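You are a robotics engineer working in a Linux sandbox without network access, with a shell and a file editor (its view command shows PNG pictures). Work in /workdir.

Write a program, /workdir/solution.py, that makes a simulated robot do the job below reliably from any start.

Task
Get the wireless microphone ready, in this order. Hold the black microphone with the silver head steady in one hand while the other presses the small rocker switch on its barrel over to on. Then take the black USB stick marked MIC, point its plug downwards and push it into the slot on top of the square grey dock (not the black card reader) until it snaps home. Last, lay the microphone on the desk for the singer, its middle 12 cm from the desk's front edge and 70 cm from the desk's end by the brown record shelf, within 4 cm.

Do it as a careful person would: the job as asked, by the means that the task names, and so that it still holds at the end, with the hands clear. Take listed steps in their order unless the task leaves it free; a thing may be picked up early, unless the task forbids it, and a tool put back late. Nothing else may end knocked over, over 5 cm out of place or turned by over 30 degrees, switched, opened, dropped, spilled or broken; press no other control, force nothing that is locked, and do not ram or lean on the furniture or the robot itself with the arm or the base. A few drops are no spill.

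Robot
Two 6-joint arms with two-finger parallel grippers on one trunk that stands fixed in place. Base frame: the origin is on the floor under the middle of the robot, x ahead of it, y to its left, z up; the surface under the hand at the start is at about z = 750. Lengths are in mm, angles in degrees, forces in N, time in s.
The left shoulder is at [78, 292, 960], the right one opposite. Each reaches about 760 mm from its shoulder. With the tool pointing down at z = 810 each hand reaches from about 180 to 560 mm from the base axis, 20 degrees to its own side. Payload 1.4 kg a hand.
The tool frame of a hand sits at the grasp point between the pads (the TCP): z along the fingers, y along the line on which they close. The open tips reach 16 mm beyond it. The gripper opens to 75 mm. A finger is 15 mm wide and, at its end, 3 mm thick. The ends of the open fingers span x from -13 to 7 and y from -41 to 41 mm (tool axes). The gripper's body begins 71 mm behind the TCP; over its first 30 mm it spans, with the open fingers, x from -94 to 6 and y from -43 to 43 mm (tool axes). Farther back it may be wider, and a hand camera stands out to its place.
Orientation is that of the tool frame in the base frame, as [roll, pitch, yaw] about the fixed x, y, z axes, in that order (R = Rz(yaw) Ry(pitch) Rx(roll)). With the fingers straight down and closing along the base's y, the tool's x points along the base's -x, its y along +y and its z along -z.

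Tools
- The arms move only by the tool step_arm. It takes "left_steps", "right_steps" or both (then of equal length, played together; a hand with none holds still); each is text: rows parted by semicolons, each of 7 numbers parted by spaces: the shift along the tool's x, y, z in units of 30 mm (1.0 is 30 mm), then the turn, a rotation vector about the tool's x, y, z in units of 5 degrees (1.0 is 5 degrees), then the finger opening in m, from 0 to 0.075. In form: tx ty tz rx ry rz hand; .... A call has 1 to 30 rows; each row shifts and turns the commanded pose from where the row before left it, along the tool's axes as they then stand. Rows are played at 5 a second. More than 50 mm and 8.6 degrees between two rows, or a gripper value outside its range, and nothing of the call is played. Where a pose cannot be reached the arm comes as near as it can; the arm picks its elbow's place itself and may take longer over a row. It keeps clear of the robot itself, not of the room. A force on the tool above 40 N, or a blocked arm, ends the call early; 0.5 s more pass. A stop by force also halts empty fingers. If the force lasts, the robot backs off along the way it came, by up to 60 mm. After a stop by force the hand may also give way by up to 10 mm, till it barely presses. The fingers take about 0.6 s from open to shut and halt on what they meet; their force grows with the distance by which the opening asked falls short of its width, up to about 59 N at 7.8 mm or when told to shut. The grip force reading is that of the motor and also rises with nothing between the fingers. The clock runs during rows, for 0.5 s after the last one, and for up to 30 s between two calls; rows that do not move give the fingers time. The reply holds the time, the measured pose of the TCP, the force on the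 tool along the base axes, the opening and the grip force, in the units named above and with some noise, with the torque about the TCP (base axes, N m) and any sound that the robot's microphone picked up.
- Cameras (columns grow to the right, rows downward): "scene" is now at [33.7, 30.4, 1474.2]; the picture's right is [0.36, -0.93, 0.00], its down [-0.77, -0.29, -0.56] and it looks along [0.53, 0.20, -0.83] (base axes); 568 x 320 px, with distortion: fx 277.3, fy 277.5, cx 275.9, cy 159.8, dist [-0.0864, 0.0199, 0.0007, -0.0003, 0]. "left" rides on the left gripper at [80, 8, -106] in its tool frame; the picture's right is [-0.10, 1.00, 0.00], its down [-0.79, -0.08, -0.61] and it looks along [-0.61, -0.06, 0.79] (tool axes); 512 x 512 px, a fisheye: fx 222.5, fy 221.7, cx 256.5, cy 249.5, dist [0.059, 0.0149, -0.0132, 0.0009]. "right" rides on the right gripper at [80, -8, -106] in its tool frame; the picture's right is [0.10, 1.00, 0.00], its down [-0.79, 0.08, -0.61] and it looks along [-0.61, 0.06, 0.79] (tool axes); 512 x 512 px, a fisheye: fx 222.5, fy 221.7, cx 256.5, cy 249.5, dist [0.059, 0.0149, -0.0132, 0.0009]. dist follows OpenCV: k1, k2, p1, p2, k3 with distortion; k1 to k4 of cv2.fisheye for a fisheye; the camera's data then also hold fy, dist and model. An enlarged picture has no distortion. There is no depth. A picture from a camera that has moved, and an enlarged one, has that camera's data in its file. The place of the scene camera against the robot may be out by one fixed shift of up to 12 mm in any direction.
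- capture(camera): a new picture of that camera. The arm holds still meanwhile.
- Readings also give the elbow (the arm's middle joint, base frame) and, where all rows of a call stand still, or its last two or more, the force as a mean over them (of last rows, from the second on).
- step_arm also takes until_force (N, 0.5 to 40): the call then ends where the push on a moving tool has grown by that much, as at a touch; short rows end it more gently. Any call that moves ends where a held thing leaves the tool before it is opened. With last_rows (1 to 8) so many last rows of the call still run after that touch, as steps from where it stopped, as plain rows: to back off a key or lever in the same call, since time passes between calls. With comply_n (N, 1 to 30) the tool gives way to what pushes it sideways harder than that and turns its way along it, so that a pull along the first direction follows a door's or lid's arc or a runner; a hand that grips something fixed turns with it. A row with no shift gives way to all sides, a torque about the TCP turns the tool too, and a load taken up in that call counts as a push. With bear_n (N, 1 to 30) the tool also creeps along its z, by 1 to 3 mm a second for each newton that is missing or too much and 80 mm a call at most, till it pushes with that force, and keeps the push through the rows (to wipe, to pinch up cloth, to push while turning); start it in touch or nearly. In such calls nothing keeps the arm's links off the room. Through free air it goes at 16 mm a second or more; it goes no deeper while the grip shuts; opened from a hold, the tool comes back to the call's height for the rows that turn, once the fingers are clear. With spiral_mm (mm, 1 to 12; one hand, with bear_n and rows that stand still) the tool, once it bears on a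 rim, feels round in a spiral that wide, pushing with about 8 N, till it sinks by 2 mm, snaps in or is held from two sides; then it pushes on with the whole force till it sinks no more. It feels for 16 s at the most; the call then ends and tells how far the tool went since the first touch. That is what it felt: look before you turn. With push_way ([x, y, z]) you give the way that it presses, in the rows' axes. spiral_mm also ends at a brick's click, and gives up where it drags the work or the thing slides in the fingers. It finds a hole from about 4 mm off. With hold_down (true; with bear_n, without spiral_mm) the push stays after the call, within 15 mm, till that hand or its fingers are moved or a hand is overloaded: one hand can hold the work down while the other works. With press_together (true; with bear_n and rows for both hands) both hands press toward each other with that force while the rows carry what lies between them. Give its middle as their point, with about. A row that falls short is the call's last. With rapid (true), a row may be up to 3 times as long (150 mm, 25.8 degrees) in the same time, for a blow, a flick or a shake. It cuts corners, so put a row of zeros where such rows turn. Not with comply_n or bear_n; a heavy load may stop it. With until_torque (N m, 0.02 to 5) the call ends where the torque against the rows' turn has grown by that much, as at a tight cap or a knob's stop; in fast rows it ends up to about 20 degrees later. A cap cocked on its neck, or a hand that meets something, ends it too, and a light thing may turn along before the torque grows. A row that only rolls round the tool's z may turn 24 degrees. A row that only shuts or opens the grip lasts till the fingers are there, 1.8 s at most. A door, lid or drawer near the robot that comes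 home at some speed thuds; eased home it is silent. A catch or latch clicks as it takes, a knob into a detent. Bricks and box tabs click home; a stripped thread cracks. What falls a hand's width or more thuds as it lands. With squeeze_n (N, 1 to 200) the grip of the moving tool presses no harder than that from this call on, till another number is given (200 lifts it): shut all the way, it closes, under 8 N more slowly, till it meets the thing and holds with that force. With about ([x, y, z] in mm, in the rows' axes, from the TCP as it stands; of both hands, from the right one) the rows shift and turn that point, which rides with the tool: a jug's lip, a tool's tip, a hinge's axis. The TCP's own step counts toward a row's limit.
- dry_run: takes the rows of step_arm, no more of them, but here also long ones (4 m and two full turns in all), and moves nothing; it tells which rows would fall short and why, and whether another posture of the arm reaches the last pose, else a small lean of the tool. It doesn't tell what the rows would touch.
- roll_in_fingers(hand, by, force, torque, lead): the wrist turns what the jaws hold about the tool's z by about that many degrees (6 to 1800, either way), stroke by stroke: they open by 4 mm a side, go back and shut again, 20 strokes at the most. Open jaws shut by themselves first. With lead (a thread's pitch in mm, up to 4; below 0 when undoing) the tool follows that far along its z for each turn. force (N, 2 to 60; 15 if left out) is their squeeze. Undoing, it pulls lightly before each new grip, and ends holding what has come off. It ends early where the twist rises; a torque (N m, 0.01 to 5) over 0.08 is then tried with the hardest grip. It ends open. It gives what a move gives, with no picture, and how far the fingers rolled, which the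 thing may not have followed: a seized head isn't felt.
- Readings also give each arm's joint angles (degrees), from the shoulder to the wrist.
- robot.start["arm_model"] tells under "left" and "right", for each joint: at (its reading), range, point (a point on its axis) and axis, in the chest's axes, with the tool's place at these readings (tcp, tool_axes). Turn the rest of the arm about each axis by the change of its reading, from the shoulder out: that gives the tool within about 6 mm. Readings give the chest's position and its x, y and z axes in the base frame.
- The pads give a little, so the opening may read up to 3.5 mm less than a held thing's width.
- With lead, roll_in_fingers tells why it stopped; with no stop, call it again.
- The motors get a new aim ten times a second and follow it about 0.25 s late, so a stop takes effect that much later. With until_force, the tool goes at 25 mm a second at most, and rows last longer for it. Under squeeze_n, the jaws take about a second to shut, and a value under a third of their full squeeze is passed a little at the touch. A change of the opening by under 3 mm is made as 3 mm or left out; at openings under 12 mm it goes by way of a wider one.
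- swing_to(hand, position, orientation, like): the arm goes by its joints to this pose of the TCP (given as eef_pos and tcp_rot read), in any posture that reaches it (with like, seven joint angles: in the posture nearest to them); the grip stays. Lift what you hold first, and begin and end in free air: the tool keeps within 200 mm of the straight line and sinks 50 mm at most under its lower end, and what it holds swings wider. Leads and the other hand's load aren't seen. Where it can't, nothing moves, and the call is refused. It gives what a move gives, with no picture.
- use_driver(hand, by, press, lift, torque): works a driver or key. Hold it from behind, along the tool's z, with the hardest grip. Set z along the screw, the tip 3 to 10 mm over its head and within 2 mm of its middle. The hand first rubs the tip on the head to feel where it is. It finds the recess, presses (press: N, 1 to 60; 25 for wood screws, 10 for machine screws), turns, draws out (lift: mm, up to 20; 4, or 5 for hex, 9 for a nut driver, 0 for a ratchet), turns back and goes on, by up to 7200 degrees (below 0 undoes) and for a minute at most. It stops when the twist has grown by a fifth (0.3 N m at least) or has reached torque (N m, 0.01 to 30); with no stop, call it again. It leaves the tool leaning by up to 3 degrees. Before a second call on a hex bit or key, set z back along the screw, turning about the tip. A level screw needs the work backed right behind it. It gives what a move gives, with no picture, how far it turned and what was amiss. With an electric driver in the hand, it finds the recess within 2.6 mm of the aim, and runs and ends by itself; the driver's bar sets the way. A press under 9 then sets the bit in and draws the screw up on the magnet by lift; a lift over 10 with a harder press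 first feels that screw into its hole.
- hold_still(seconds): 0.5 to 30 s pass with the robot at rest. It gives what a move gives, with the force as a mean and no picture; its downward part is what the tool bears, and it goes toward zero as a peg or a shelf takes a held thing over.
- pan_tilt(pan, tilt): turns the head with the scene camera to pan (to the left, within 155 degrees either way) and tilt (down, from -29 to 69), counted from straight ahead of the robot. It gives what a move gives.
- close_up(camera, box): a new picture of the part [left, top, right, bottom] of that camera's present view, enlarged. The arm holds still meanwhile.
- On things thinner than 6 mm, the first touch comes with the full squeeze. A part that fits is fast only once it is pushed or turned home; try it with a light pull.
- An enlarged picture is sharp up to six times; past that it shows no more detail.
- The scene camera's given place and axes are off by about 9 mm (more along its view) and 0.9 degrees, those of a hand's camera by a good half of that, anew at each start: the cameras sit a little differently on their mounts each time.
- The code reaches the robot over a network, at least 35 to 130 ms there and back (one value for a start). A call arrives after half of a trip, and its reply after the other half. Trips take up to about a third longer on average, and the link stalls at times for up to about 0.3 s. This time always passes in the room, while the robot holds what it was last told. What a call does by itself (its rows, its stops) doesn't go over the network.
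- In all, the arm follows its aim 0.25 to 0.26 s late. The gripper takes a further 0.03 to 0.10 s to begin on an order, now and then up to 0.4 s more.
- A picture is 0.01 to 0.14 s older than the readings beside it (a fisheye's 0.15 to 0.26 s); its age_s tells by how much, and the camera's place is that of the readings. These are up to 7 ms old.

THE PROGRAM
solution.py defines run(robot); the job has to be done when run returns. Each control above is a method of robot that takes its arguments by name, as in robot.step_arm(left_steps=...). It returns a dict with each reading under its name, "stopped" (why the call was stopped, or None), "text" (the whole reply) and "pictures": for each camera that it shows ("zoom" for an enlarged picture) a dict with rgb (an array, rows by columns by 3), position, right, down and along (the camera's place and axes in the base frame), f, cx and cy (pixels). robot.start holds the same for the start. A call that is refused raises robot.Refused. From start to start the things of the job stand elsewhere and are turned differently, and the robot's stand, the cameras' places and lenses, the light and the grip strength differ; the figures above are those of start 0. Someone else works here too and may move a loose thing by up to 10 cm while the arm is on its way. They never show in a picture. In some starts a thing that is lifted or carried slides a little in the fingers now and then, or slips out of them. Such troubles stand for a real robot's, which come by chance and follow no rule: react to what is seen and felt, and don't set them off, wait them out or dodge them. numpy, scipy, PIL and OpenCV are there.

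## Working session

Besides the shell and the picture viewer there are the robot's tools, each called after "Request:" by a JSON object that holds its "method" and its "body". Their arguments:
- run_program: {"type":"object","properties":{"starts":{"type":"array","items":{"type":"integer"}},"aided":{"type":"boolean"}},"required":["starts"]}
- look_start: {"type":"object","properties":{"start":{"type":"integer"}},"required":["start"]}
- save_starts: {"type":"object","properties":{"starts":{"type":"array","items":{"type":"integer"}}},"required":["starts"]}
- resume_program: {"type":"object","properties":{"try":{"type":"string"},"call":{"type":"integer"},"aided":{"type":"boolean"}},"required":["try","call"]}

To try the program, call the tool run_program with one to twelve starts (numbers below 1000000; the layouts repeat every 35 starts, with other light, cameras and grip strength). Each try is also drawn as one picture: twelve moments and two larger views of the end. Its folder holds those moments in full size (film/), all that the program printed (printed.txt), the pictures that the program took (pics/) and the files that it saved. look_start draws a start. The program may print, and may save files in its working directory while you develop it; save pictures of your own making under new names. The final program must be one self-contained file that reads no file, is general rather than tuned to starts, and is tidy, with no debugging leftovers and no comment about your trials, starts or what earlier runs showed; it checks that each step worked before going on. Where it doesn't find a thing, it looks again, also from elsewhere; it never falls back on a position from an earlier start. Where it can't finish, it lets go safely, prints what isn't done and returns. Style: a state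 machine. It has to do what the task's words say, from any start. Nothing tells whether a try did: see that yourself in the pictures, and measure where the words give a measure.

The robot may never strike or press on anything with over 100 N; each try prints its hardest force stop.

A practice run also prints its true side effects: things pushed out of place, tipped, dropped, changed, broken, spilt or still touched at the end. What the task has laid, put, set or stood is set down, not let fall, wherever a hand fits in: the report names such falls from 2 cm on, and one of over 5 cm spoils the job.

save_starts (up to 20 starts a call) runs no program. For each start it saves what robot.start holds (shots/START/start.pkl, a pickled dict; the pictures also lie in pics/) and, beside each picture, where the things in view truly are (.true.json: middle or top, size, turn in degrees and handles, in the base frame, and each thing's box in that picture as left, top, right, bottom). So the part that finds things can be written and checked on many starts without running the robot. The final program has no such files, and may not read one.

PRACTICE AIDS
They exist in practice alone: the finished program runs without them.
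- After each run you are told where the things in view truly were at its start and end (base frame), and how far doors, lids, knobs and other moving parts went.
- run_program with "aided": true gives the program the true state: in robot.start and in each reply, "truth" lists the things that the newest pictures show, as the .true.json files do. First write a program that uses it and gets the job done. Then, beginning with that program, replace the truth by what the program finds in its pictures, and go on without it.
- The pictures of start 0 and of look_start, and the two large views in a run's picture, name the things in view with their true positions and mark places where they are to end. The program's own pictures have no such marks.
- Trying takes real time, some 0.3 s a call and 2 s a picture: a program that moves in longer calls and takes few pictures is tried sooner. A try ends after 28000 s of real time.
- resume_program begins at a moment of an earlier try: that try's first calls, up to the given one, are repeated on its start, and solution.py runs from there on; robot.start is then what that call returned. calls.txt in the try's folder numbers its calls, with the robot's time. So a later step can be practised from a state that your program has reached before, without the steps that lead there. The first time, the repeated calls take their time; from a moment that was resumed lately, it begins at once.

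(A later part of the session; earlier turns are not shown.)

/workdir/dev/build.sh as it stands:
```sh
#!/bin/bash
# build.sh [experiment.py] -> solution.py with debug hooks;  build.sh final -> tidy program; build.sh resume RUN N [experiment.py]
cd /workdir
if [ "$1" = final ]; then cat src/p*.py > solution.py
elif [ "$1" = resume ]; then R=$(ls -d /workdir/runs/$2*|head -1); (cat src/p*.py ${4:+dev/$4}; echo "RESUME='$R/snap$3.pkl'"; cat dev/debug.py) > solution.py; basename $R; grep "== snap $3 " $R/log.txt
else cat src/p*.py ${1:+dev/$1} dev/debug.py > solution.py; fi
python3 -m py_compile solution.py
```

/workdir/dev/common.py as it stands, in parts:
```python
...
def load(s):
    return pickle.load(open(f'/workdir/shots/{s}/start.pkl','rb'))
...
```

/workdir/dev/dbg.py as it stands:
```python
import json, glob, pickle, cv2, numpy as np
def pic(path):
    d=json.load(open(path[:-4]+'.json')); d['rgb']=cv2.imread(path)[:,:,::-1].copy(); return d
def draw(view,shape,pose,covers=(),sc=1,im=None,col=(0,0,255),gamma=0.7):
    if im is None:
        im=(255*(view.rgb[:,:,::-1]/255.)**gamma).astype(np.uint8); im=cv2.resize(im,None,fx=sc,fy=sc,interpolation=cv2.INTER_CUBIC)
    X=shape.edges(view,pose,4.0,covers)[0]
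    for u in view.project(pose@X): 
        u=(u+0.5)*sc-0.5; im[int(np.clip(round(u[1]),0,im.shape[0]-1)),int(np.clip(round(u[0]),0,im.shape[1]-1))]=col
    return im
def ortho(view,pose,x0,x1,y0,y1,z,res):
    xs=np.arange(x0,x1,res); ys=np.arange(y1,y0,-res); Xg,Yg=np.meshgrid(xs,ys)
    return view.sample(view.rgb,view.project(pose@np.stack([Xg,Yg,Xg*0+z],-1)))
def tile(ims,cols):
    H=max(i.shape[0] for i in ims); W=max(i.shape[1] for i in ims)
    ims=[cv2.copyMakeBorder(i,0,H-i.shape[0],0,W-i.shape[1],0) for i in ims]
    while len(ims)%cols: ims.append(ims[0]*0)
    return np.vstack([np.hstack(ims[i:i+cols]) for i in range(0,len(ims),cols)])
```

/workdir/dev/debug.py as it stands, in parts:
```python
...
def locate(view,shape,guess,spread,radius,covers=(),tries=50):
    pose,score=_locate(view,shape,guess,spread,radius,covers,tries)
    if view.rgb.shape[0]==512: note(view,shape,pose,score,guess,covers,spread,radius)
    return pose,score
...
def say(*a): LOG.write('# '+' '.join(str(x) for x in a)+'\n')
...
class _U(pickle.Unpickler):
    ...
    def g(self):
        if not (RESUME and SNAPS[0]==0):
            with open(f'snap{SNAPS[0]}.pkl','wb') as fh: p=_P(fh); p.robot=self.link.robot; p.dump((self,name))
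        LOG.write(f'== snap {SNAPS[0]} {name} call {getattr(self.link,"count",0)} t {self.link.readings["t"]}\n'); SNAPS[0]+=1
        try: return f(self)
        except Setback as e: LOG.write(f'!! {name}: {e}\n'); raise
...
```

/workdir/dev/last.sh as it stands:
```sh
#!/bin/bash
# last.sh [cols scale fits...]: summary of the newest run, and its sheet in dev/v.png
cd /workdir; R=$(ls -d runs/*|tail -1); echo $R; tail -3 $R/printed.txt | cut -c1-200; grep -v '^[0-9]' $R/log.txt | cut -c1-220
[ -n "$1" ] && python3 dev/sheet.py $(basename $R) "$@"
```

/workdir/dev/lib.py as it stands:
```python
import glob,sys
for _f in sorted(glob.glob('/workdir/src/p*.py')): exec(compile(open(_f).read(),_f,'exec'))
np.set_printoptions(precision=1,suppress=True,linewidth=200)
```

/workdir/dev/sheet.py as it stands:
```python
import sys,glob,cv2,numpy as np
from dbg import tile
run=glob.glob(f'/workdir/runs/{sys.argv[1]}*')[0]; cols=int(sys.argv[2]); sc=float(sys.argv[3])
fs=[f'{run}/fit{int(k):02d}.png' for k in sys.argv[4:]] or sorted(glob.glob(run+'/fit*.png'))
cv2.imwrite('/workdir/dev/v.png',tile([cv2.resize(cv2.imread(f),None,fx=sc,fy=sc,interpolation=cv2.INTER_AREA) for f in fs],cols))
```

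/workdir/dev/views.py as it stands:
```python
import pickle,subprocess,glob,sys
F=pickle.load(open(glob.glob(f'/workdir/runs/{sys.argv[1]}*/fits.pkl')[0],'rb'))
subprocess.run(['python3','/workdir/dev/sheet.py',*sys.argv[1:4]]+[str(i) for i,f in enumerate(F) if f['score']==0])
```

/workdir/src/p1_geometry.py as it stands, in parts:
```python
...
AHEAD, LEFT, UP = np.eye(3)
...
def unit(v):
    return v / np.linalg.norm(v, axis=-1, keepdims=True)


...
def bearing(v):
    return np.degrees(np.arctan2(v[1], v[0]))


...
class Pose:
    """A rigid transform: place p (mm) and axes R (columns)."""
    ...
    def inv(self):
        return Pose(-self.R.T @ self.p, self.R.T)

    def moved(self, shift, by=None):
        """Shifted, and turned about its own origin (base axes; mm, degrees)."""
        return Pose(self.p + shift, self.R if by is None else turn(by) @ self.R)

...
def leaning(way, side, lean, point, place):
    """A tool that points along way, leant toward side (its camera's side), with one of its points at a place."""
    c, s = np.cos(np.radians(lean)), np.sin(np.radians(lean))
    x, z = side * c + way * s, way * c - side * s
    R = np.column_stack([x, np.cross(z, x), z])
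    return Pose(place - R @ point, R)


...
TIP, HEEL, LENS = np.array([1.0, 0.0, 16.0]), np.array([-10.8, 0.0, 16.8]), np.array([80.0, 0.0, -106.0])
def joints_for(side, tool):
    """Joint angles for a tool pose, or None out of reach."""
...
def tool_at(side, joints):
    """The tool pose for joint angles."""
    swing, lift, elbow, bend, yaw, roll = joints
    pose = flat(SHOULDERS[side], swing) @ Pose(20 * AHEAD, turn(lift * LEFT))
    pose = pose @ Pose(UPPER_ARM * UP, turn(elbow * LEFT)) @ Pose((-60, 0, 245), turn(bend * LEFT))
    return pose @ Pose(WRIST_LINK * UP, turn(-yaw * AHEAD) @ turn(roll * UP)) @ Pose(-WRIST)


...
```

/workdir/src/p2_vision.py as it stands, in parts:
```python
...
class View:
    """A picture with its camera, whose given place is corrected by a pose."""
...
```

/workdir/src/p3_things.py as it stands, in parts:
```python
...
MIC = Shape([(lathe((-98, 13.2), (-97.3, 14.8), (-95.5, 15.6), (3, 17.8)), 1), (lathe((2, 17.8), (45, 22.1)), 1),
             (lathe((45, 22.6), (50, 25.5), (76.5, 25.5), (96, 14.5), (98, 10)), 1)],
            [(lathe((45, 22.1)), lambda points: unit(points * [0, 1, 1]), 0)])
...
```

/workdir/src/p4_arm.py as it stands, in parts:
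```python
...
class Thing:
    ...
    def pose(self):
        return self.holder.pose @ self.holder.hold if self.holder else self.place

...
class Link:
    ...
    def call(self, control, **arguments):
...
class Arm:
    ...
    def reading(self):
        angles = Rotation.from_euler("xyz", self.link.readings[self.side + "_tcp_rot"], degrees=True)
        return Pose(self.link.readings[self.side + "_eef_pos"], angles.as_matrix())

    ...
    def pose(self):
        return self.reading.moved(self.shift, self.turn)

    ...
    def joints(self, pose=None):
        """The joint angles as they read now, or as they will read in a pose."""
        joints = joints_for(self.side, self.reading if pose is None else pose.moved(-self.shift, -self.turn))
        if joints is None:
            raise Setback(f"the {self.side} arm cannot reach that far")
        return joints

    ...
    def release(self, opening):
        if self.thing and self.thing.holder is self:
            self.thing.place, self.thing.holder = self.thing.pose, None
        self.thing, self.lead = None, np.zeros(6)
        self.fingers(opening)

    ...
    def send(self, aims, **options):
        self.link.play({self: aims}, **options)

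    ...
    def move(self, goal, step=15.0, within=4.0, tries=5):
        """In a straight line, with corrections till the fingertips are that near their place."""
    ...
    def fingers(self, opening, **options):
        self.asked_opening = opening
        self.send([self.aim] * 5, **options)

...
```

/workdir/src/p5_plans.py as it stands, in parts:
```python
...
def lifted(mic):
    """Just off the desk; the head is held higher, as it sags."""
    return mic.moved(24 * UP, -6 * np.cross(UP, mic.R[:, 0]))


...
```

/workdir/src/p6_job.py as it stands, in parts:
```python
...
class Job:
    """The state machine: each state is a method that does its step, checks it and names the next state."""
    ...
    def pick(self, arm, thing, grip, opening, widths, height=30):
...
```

```bash
cd /workdir && dev/last.sh; python3 dev/views.py 030 4 0.6
```

```text
runs/030_start0
== snap 0 take_mic call 17 t 38.4
   fit 0 mic 0.75 [16.8  4.2 -4.9] [ 1.5  0.5 -0.9]
   fit 1 mic 0.56 [-7.   1.1  0.2] [-2.  -0.7  0.5]
# 45 -76 10
# gripped [561.0, 137.0, 772.0] 86 sw [-4. 23. 15.] believed [556.1 112.9 771.5] 4.5 open 31.3
# 20 [561.0, 138.0, 783.0] 91 sw [-3. 22. 18.] believed [556.  114.8 790. ] 4.0 open 31.1
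# 45 [560.0, 137.0, 809.0] 91 sw [-4. 22. 17.] believed [554.7 113.6 815.6] 4.2 open 31.1
# later [561.0, 137.0, 810.0] 91 sw [-3. 22. 17.] believed [556.  113.5 817.5] 4.3 open 30.9
# down [559.0, 131.0, 772.0] 86 sw [-8. 22. 16.] believed [556.1 112.9 771.5] 4.5 open 60.1
   fit 4 mic 0.78 [4.7 0.3 0.8] [ 0.3 -0.1 -3.3]
   fit 5 mic 0.81 [-4.1  1.   1. ] [1.  0.4 0.4]
# 45 -76 14
# gripped [564.0, 132.0, 772.0] 86 sw [-8. 22. 16.] believed [556.1 112.9 771.5] 4.5 open 30.9
# 20 [563.0, 133.0, 787.0] 87 sw [-8. 21. 16.] believed [555.4 114.3 790.5] 4.0 open 30.8
# 45 [564.0, 132.0, 813.0] 87 sw [-8. 22. 17.] believed [556.4 113.8 817.1] 4.1 open 30.8
# later [566.0, 132.0, 812.0] 90 sw [-8. 21. 17.] believed [557.3 114.1 818.9] 4.2 open 30.7
# down [555.0, 126.0, 772.0] 86 sw [-17.  19.  12.] believed [556.1 112.9 771.5] 4.5 open 59.7
   fit 8 mic 0.82 [ -0.7  -8.1 -10.5] [ 5.4  1.6 -3.7]
   fit 9 mic 0.56 [-8.4  1.8  1. ] [-0.9 -0.4 -0.3]
# 45 -62 14
# gripped [561.0, 126.0, 772.0] 86 sw [-16.  21.  12.] believed [556.1 112.9 771.5] 4.5 open 32.2
# 20 [561.0, 128.0, 788.0] 87 sw [-16.  20.  13.] believed [557.  114.8 790.8] 3.9 open 32.1
# 45 [560.0, 128.0, 812.0] 87 sw [-16.  20.  12.] believed [555.7 114.3 814.9] 3.9 open 32.1
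# later [561.0, 128.0, 813.0] 88 sw [-16.  20.  13.] believed [556.5 114.1 816.6] 4.0 open 32.0
# down [548.0, 121.0, 772.0] 86 sw [-20.  20.   1.] believed [556.1 112.9 771.5] 4.5 open 60.1
   fit 12 mic 0.59 [-2.2 -4.5 18.2] [ 2.8  0.4 -7.3]
   fit 13 mic 0.49 [-2.9 -0.6 -1.3] [-0.2 -0.2 -1.2]
# 30 -62 14
# gripped [553.0, 121.0, 772.0] 86 sw [-19.  21.   1.] believed [556.1 112.9 771.5] 4.5 open 31.6
# 20 [551.0, 123.0, 787.0] 87 sw [-19.  20.   2.] believed [554.  113.6 788.6] 3.9 open 31.6
# 45 [554.0, 123.0, 816.0] 87 sw [-19.  20.   2.] believed [557.5 114.  818.3] 3.8 open 31.6
# later [554.0, 123.0, 815.0] 89 sw [-20.  20.   3.] believed [557.1 113.6 818.8] 3.8 open 31.5
# down [529.0, 117.0, 772.0] 86 sw [-10.  21. -16.] believed [556.1 112.9 771.5] 4.5 open 59.5
```

View /workdir/dev/v.png

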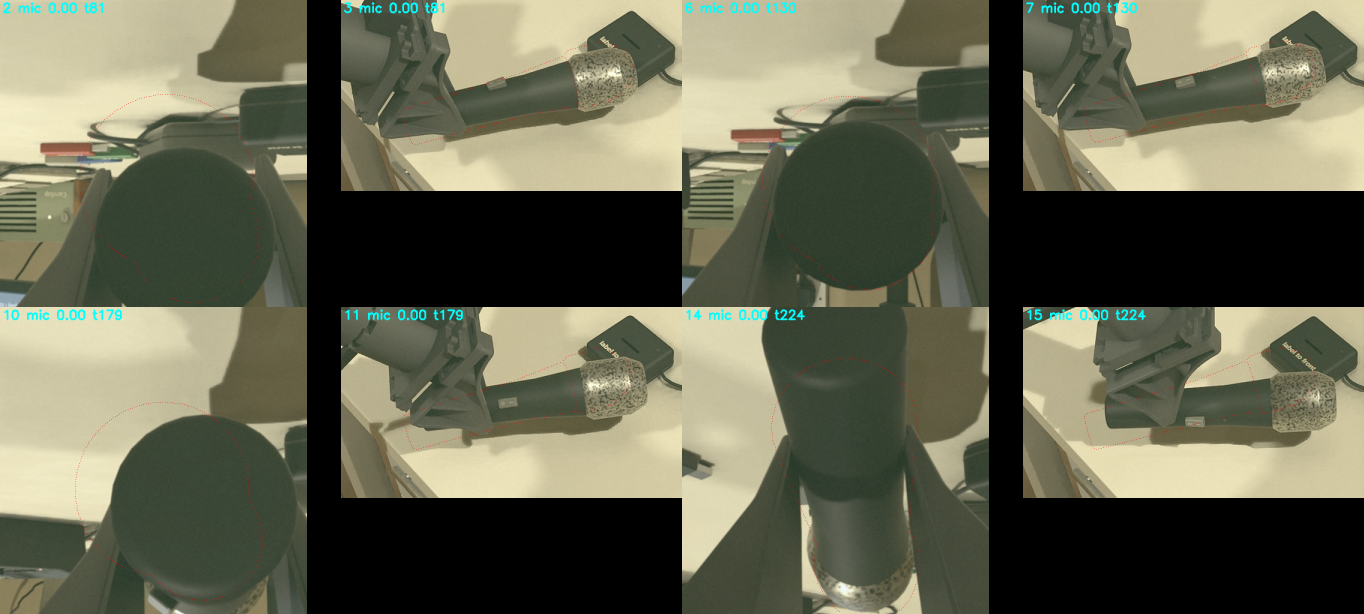

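```bash
cd /workdir && cat > dev/e10.py <<'E'

def take_mic(self):
    left,mic,link=self.left,self.mic,self.link
    def tr(tag):
        link.call('capture',camera='left'); link.call('capture',camera='scene'); t=link.truth; m,s=t['wireless microphone'],t.get('microphone switch')
        a=s['axis']; say(tag,m['centre'],m['tilt'],'roll',round(np.degrees(np.arcsin(a[2]/np.linalg.norm(a)))),'yaw',round(bearing(a)),'tip',left.reading@TIP,'open',left.opening,'F',link.readings['left_ft_force'],'aim-q',np.round(joints_for('left',left.aim)-left.joints(),2).tolist())
    for k in range(4):
        grip=leaning(-UP,-AHEAD,45,TIP,np.array([-76,0,-14]))
        self.pick(left,mic,grip,60,(27,37),65); tr('gripped'); empty=left.lead.copy()
        left.move(lifted(self.taken_from)@left.hold.inv(),step=6); tr('up')
        goal=self.taken_from@left.hold.inv()
        left.move(goal.moved(8*UP),step=6); left.move(goal,step=3,within=3,tries=2); tr('low')
        rest=left.joints(goal); left.way[:]=0; loaded=left.lead.copy(); say('lead',np.round(empty,2).tolist(),np.round(loaded,2).tolist())
        left.send([tool_at('left',rest+loaded*(1-s)+empty*s) for s in (.25,.5,.75,1,1)]); tr('unloaded')
        if k%2: left.send([tool_at('left',left.joints()+empty)]*3); tr('relaxed')
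        left.fingers(left.opening+4); tr('ajar')
        left.release(60); tr('open'); left.lead=empty; mic.place=self.taken_from
        left.move(left.pose.moved(70*UP),within=15); tr('away')
Job.take_mic=take_mic
E
dev/build.sh resume 029 3 e10.py
```

```text
029_start0
== snap 3 take_mic call 17 t 38.4
```

Request:
{"method": "resume_program", "body": {"try": "029_start0", "call": 17, "aided": true}}

```text
start 0: the program ran to its end; ended at 193 s after 163 calls; force stops 0; side effects: none; picture: runs/031_start0/film.png
truly, at the start (base frame, mm): wireless microphone middle [557.0, 137.0, 772.0], turned -135.0 degrees; microphone switch middle [552.0, 159.0, 787.0], turned to -10.0 degrees (shut -10.0, open 10.0); usb dock middle [638.0, -63.0, 766.0], turned 92.0 degrees; desk front top [173.0, -315.0, 750.0], turned -135.0 degrees; pitch wheel middle [417.0, -368.0, 790.0], turned to -0.0 degrees (shut -40.0, open 40.0); modulation wheel middle [396.0, -389.0, 790.0], turned to -0.0 degrees (shut 0.0, open 80.0); volume slider middle [374.0, -412.0, 813.0], slid to 22.0 (shut 0.0, open 44.0); octave down button middle [461.0, -409.0, 807.0], slid to -0.0 (shut 0.0, open 2.0); octave up button middle [440.0, -431.0, 807.0], slid to -0.0 (shut 0.0, open 2.0); first octave c key middle [358.0, -442.0, 799.0], turned to -0.0 degrees (shut 0.0, open 3.0); midi keyboard power switch middle [418.0, -454.0, 808.0], turned to 10.0 degrees (shut -10.0, open 10.0); first octave d key middle [341.0, -462.0, 799.0], turned to -0.0 degrees (shut 0.0, open 3.0); first octave c sharp key middle [373.0, -473.0, 804.0], turned to -0.0 degrees (shut 0.0, open 3.0); first octave e key middle [322.0, -480.0, 799.0], turned to -0.0 degrees (shut 0.0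, open 3.0); first octave d sharp key middle [353.0, -494.0, 804.0], turned to -0.0 degrees (shut 0.0, open 3.0); first octave f key middle [307.0, -493.0, 799.0], turned to -0.0 degrees (shut 0.0, open 3.0)
truly, at the end (base frame, mm): wireless microphone middle [586.0, 136.0, 772.0], turned -9.0 degrees; microphone switch middle [577.0, 158.0, 787.0], turned to -10.0 degrees (shut -10.0, open 10.0); usb dock middle [638.0, -63.0, 766.0], turned 92.0 degrees; desk front top [173.0, -315.0, 750.0], turned -135.0 degrees; card reader middle [670.0, 47.0, 763.0], turned -129.0 degrees; first octave b key middle [254.0, -548.0, 799.0], turned to -0.0 degrees (shut 0.0, open 3.0); first octave a key middle [273.0, -531.0, 799.0], turned to -0.0 degrees (shut 0.0, open 3.0); second octave c key middle [242.0, -563.0, 799.0], turned to -0.0 degrees (shut 0.0, open 3.0); microphone receiver middle [445.0, 21.0, 754.0], turned -135.0 degrees; first octave g key middle [291.0, -512.0, 799.0], turned to -0.0 degrees (shut 0.0, open 3.0); first octave a sharp key middle [286.0, -564.0, 804.0], turned to -0.0 degrees (shut 0.0, open 3.0); first octave g sharp key middle [305.0, -544.0, 804.0], turned to -0.0 degrees (shut 0.0, open 3.0); second octave d key middle [224.0, -583.0, 799.0], turned to -0.0 degrees (shut 0.0, open 3.0); second octave c sharp key middle [257.0, -594.0, 804.0], turned to -0.0 degrees (shut 0.0, open 3.0); first octave f key middle [307.0, -493.0, 799.0], turned to -0.0 degrees (shut 0.0, open 3.0); first octave f sharp key middle [324.0, -524.0, 804.0], turned to -0.0 degrees (shut 0.0, open 3.0)
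truly, parts that move: microphone switch turns from -10 (shut) to 10 (open) degrees: -10 at the start, -10 to -10 on the way, -10 at the end; pitch wheel turns from -40 (shut) to 40 (open) degrees: -0 at the start, -0 to -0 on the way, -0 at the end; modulation wheel turns from 0 (shut) to 80 (open) degrees: -0 at the start, -0 to -0 on the way, -0 at the end; volume slider slides from 0 (shut) to 44 (open) mm: 22 at the start, 22 to 22 on the way, 22 at the end; octave down button slides from 0 (shut) to 2 (open) mm: -0 at the start, -0 to -0 on the way, -0 at the end; octave up button slides from 0 (shut) to 2 (open) mm: -0 at the start, -0 to -0 on the way, -0 at the end; first octave c key turns from 0 (shut) to 3 (open) degrees: -0 at the start, -0 to -0 on the way, -0 at the end; midi keyboard power switch turns from -10 (shut) to 10 (open) degrees: 10 at the start, 10 to 10 on the way, 10 at the end
```

```bash
cd /workdir && dev/last.sh
```

```text
runs/031_start0
== snap 0 take_mic call 17 t 38.4
   fit 0 mic 0.70 [16.2  4.7 -4.2] [ 1.6  0.5 -0.9]
   fit 1 mic 0.59 [-6.9  2.5  0. ] [-1.6 -0.5  0.5]
# gripped [565.0, 138.0, 772.0] 86 roll -10 yaw 18 tip [546.5 189.  753.7] open 31.1 F [-0.4, 1.1, 6.0] aim-q [-0.43, 2.03, 0.16, 0.22, 1.28, -0.06]
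# up [564.0, 137.0, 787.0] 85 roll -13 yaw 18 tip [546.  187.3 770.4] open 30.9 F [1.3, 0.6, -4.2] aim-q [-0.03, -1.6, -0.6, -0.9, -2.94, 0.02]
# low [567.0, 135.0, 775.0] 89 roll -12 yaw 19 tip [548.7 186.1 761.3] open 30.9 F [-3.4, 0.2, 2.2] aim-q [-0.15, 1.14, -0.98, -0.09, -0.43, 0.49]
# lead [-0.02, 0.77, 0.0, -0.84, 0.0, 0.0] [-0.02, -0.36, -0.5, -0.84, -1.72, -0.08]
# unloaded [568.0, 135.0, 774.0] 89 roll -11 yaw 19 tip [549.3 186.1 760.5] open 30.9 F [-0.5, 1.0, 3.2] aim-q [-0.05, 1.35, -0.22, 0.02, 1.17, 0.19]
# ajar [566.0, 136.0, 772.0] 86 roll -9 yaw 18 tip [548.9 187.1 757.9] open 34.8 F [-1.4, 0.6, 2.7] aim-q [-0.05, 1.09, -0.17, -0.02, 0.79, 0.17]
# open [566.0, 136.0, 772.0] 86 roll -9 yaw 18 tip [544.9 186.7 755.6] open 59.8 F [-2.0, 1.4, 3.1] aim-q [-0.08, 0.89, -0.17, -0.89, 1.07, 0.03]
# away [566.0, 136.0, 772.0] 86 roll -9 yaw 18 tip [544.7 187.2 818.4] open 59.9 F [0.5, 0.0, -2.0] aim-q [-0.09, -0.77, -0.68, 0.45, 0.05, -0.02]
   fit 2 mic 0.80 [13.2  3.7  0.3] [-0.1 -0.2 -2. ]
   fit 3 mic 0.70 [-4.7  0.4  0.6] [0.9 0.4 0.5]
# gripped [572.0, 137.0, 772.0] 86 roll -10 yaw 17 tip [554.  193.7 753.7] open 30.9 F [-2.6, -0.4, 5.8] aim-q [-0.21, 1.88, 0.22, -0.3, 0.79, 0.46]
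# up [570.0, 135.0, 784.0] 86 roll -13 yaw 17 tip [551.9 192.8 767.9] open 30.7 F [-0.4, -1.0, -3.2] aim-q [0.02, -1.96, -0.66, -0.88, -2.72, 0.14]
# low [575.0, 135.0, 775.0] 89 roll -12 yaw 18 tip [556.7 190.4 761.4] open 30.7 F [-5.9, -0.2, 2.4] aim-q [-0.49, 0.83, -0.62, -0.63, 0.5, -0.34]
# lead [-0.11, 0.57, -0.03, -0.41, 0.43, 0.06] [-0.17, -0.33, -0.55, -0.72, -1.53, -0.14]
# unloaded [576.0, 135.0, 775.0] 89 roll -12 yaw 18 tip [556.9 190.8 761. ] open 30.7 F [0.3, 0.8, 2.7] aim-q [-0.25, 0.96, 0.26, -0.33, 1.98, -0.21]
# relaxed [576.0, 135.0, 775.0] 89 roll -11 yaw 18 tip [557.5 190.8 761.5] open 30.7 F [-1.3, 0.6, 1.2] aim-q [-0.14, 0.61, -0.04, -0.31, 0.5, -0.05]
# ajar [575.0, 137.0, 772.0] 86 roll -13 yaw 17 tip [557.  191.  761.1] open 34.7 F [-3.8, -0.1, 1.7] aim-q [-0.17, 0.58, -0.07, -0.34, 0.53, -0.01]
# open [570.0, 135.0, 772.0] 86 roll 2 yaw 17 tip [558.  191.  761.1] open 59.7 F [-1.0, 0.5, 1.0] aim-q [-0.17, 0.6, -0.23, 0.15, 0.54, -0.07]
# away [570.0, 135.0, 772.0] 86 roll 2 yaw 17 tip [556.2 191.1 824. ] open 59.7 F [0.4, 0.1, -2.4] aim-q [-0.07, -0.95, -0.42, 0.0, 0.31, 0.12]
   fit 4 mic 0.82 [ 8.  -3.1 -1.4] [-0.9 -0.6 -2.9]
   fit 5 mic 0.75 [-4.6  0.2  1.2] [1.1 0.4 0.5]
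# gripped [576.0, 136.0, 772.0] 86 roll 5 yaw 15 tip [560.5 193.6 753. ] open 30.9 F [-2.5, 1.2, 5.2] aim-q [-0.4, 1.65, 0.63, -1.03, 1.05, -0.17]
# up [578.0, 134.0, 786.0] 88 roll 3 yaw 16 tip [562.1 191.7 771.2] open 30.7 F [-1.3, -1.2, -3.3] aim-q [-0.12, -1.57, -0.78, -1.06, -2.68, -0.85]
# low [581.0, 134.0, 773.0] 88 roll 5 yaw 17 tip [563.7 191.9 757. ] open 30.6 F [-0.4, 0.0, 2.1] aim-q [-0.02, 1.1, 0.35, -0.26, 1.78, -0.29]
# lead [-0.13, 0.65, 0.04, -0.94, 0.33, -0.14] [-0.25, 0.16, -0.31, -0.17, 1.34, -0.14]
# unloaded [581.0, 134.0, 773.0] 87 roll 5 yaw 17 tip [564.3 192.4 756.7] open 30.6 F [-1.3, -0.3, 2.0] aim-q [-0.13, 0.82, 0.26, -0.45, 0.76, -0.25]
# ajar [580.0, 135.0, 772.0] 86 roll 9 yaw 16 tip [562.6 192.3 753.8] open 34.6 F [-5.2, -0.5, 2.2] aim-q [-0.09, 0.79, -0.41, 0.27, 0.63, -0.02]
# open [580.0, 135.0, 772.0] 86 roll 9 yaw 16 tip [552.1 188.9 755.1] open 59.3 F [-4.4, 1.2, 3.5] aim-q [-0.2, 0.91, -0.51, -2.14, 2.29, 0.19]
# away [579.0, 134.0, 772.0] 86 roll 9 yaw 18 tip [551.4 188.6 816.8] open 59.5 F [0.7, 0.5, -2.0] aim-q [-0.11, -0.81, -0.97, 0.61, 0.36, -0.21]
   fit 6 mic 0.63 [ 9.5 10.2  6. ] [ 3.1  1.1 -0.5]
   fit 7 mic 0.51 [-2.8 -0.8 -2.9] [-0.6 -0.3 -0.4]
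# gripped [584.0, 135.0, 772.0] 86 roll 9 yaw 15 tip [567.3 200.1 754. ] open 30.7 F [-0.2, 0.0, 2.8] aim-q [-0.05, 0.82, -0.18, -0.15, 0.11, -0.23]
# up [584.0, 135.0, 784.0] 85 roll 6 yaw 16 tip [567.  199.1 767.2] open 30.6 F [1.0, -0.3, -4.4] aim-q [0.12, -1.78, -0.86, -0.73, -3.18, 0.04]
# low [588.0, 134.0, 774.0] 89 roll 7 yaw 16 tip [570.5 196.7 760.7] open 30.4 F [-4.8, 0.1, 2.0] aim-q [-0.41, 1.24, -0.39, 0.09, 0.08, -0.07]
# lead [-0.13, 0.3, -0.43, -0.12, 0.3, -0.2] [-0.25, -0.03, -0.55, -0.31, -1.46, -0.27]
# unloaded [588.0, 134.0, 774.0] 89 roll 7 yaw 16 tip [570.2 197.2 761.1] open 30.4 F [-0.9, 1.4, 0.5] aim-q [-0.19, 0.8, -0.26, 0.01, 1.48, -0.27]
# relaxed [588.0, 134.0, 774.0] 89 roll 7 yaw 16 tip [570.4 197.  761.6] open 30.4 F [-0.3, -0.3, 0.5] aim-q [-0.13, 0.43, -0.63, 0.13, 0.35, -0.06]
# ajar [586.0, 136.0, 772.0] 86 roll 9 yaw 16 tip [570.4 197.4 761.6] open 34.5 F [-0.2, -0.5, 0.9] aim-q [-0.18, 0.42, -0.6, 0.07, 0.36, -0.13]
# open [586.0, 136.0, 772.0] 86 roll 9 yaw 16 tip [570.5 197.8 761.2] open 60.5 F [-0.2, -0.4, -0.5] aim-q [-0.12, 0.44, -0.62, 0.11, 0.03, -0.07]
# away [586.0, 136.0, 772.0] 86 roll 9 yaw 16 tip [571.8 198.3 828.2] open 60.5 F [0.6, 0.6, -3.0] aim-q [-0.21, -1.23, 0.06, -0.16, 0.37, -0.31]
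```

```bash
cd /workdir/dev && cat > t10.py <<'E'
from lib import *
import pickle,time
from dbg import *
F=pickle.load(open('../runs/029_start0/fits.pkl','rb')); ims=[]
for k in (4,6,8,11,13,15):
    f=F[k]; v=View(f['pic']); g=Pose(*f['pose']); cv=f['covers']; res=[]
    ray=unit(g.p-v.eye)
    for d in range(-8,28,4):
        s=g.moved(d*ray); M,sc=locate(v,MIC,s,(1.5,1.5,1.5,.1,2,2),5,cv,tries=10); res.append((sc,d,M))
    print(k,[(d,round(sc,2),round((M.p-g.p)@ray,1)) for sc,d,M in res]); M=max(res,key=lambda r:r[0])[2]
    ims.append(draw(v,MIC,M,cv,gamma=0.5)[100:420])
cv2.imwrite('v.png',tile(ims,3))
E
python3 t10.py | sed 's/np.float64//g'
```

```text
4 [(-8, 0.65, (-7.1)), (-4, 0.82, (-3.1)), (0, 0.82, (-0.1)), (4, 0.69, (3.0)), (8, 0.54, (7.5)), (12, 0.52, (11.9)), (16, 0.51, (15.8)), (20, 0.51, (19.7)), (24, 0.53, (23.9))]
6 [(-8, 0.53, (-8.3)), (-4, 0.54, (-6.2)), (0, 0.46, (-0.3)), (4, 0.45, (2.7)), (8, 0.42, (8.3)), (12, 0.42, (12.1)), (16, 0.43, (16.1)), (20, 0.45, (18.9)), (24, 0.42, (22.9))]
8 [(-8, 0.55, (-7.0)), (-4, 0.41, (-3.4)), (0, 0.39, (0.1)), (4, 0.36, (3.6)), (8, 0.32, (7.4)), (12, 0.39, (12.4)), (16, 0.42, (14.4)), (20, 0.51, (19.9)), (24, 0.57, (22.8))]
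11 [(-8, 0.5, (-10.1)), (-4, 0.44, (-3.7)), (0, 0.42, (-0.2)), (4, 0.4, (4.6)), (8, 0.38, (8.2)), (12, 0.4, (11.8)), (16, 0.44, (15.0)), (20, 0.43, (18.3)), (24, 0.52, (23.7))]
13 [(-8, 0.43, (-7.0)), (-4, 0.42, (-3.3)), (0, 0.46, (0.3)), (4, 0.44, (3.6)), (8, 0.39, (7.5)), (12, 0.38, (11.0)), (16, 0.41, (14.9)), (20, 0.36, (19.4)), (24, 0.38, (23.6))]
15 [(-8, 0.51, (-7.9)), (-4, 0.48, (-4.5)), (0, 0.5, (-0.3)), (4, 0.46, (3.1)), (8, 0.44, (7.5)), (12, 0.39, (12.0)), (16, 0.42, (16.3)), (20, 0.38, (20.2)), (24, 0.32, (24.5))]
```

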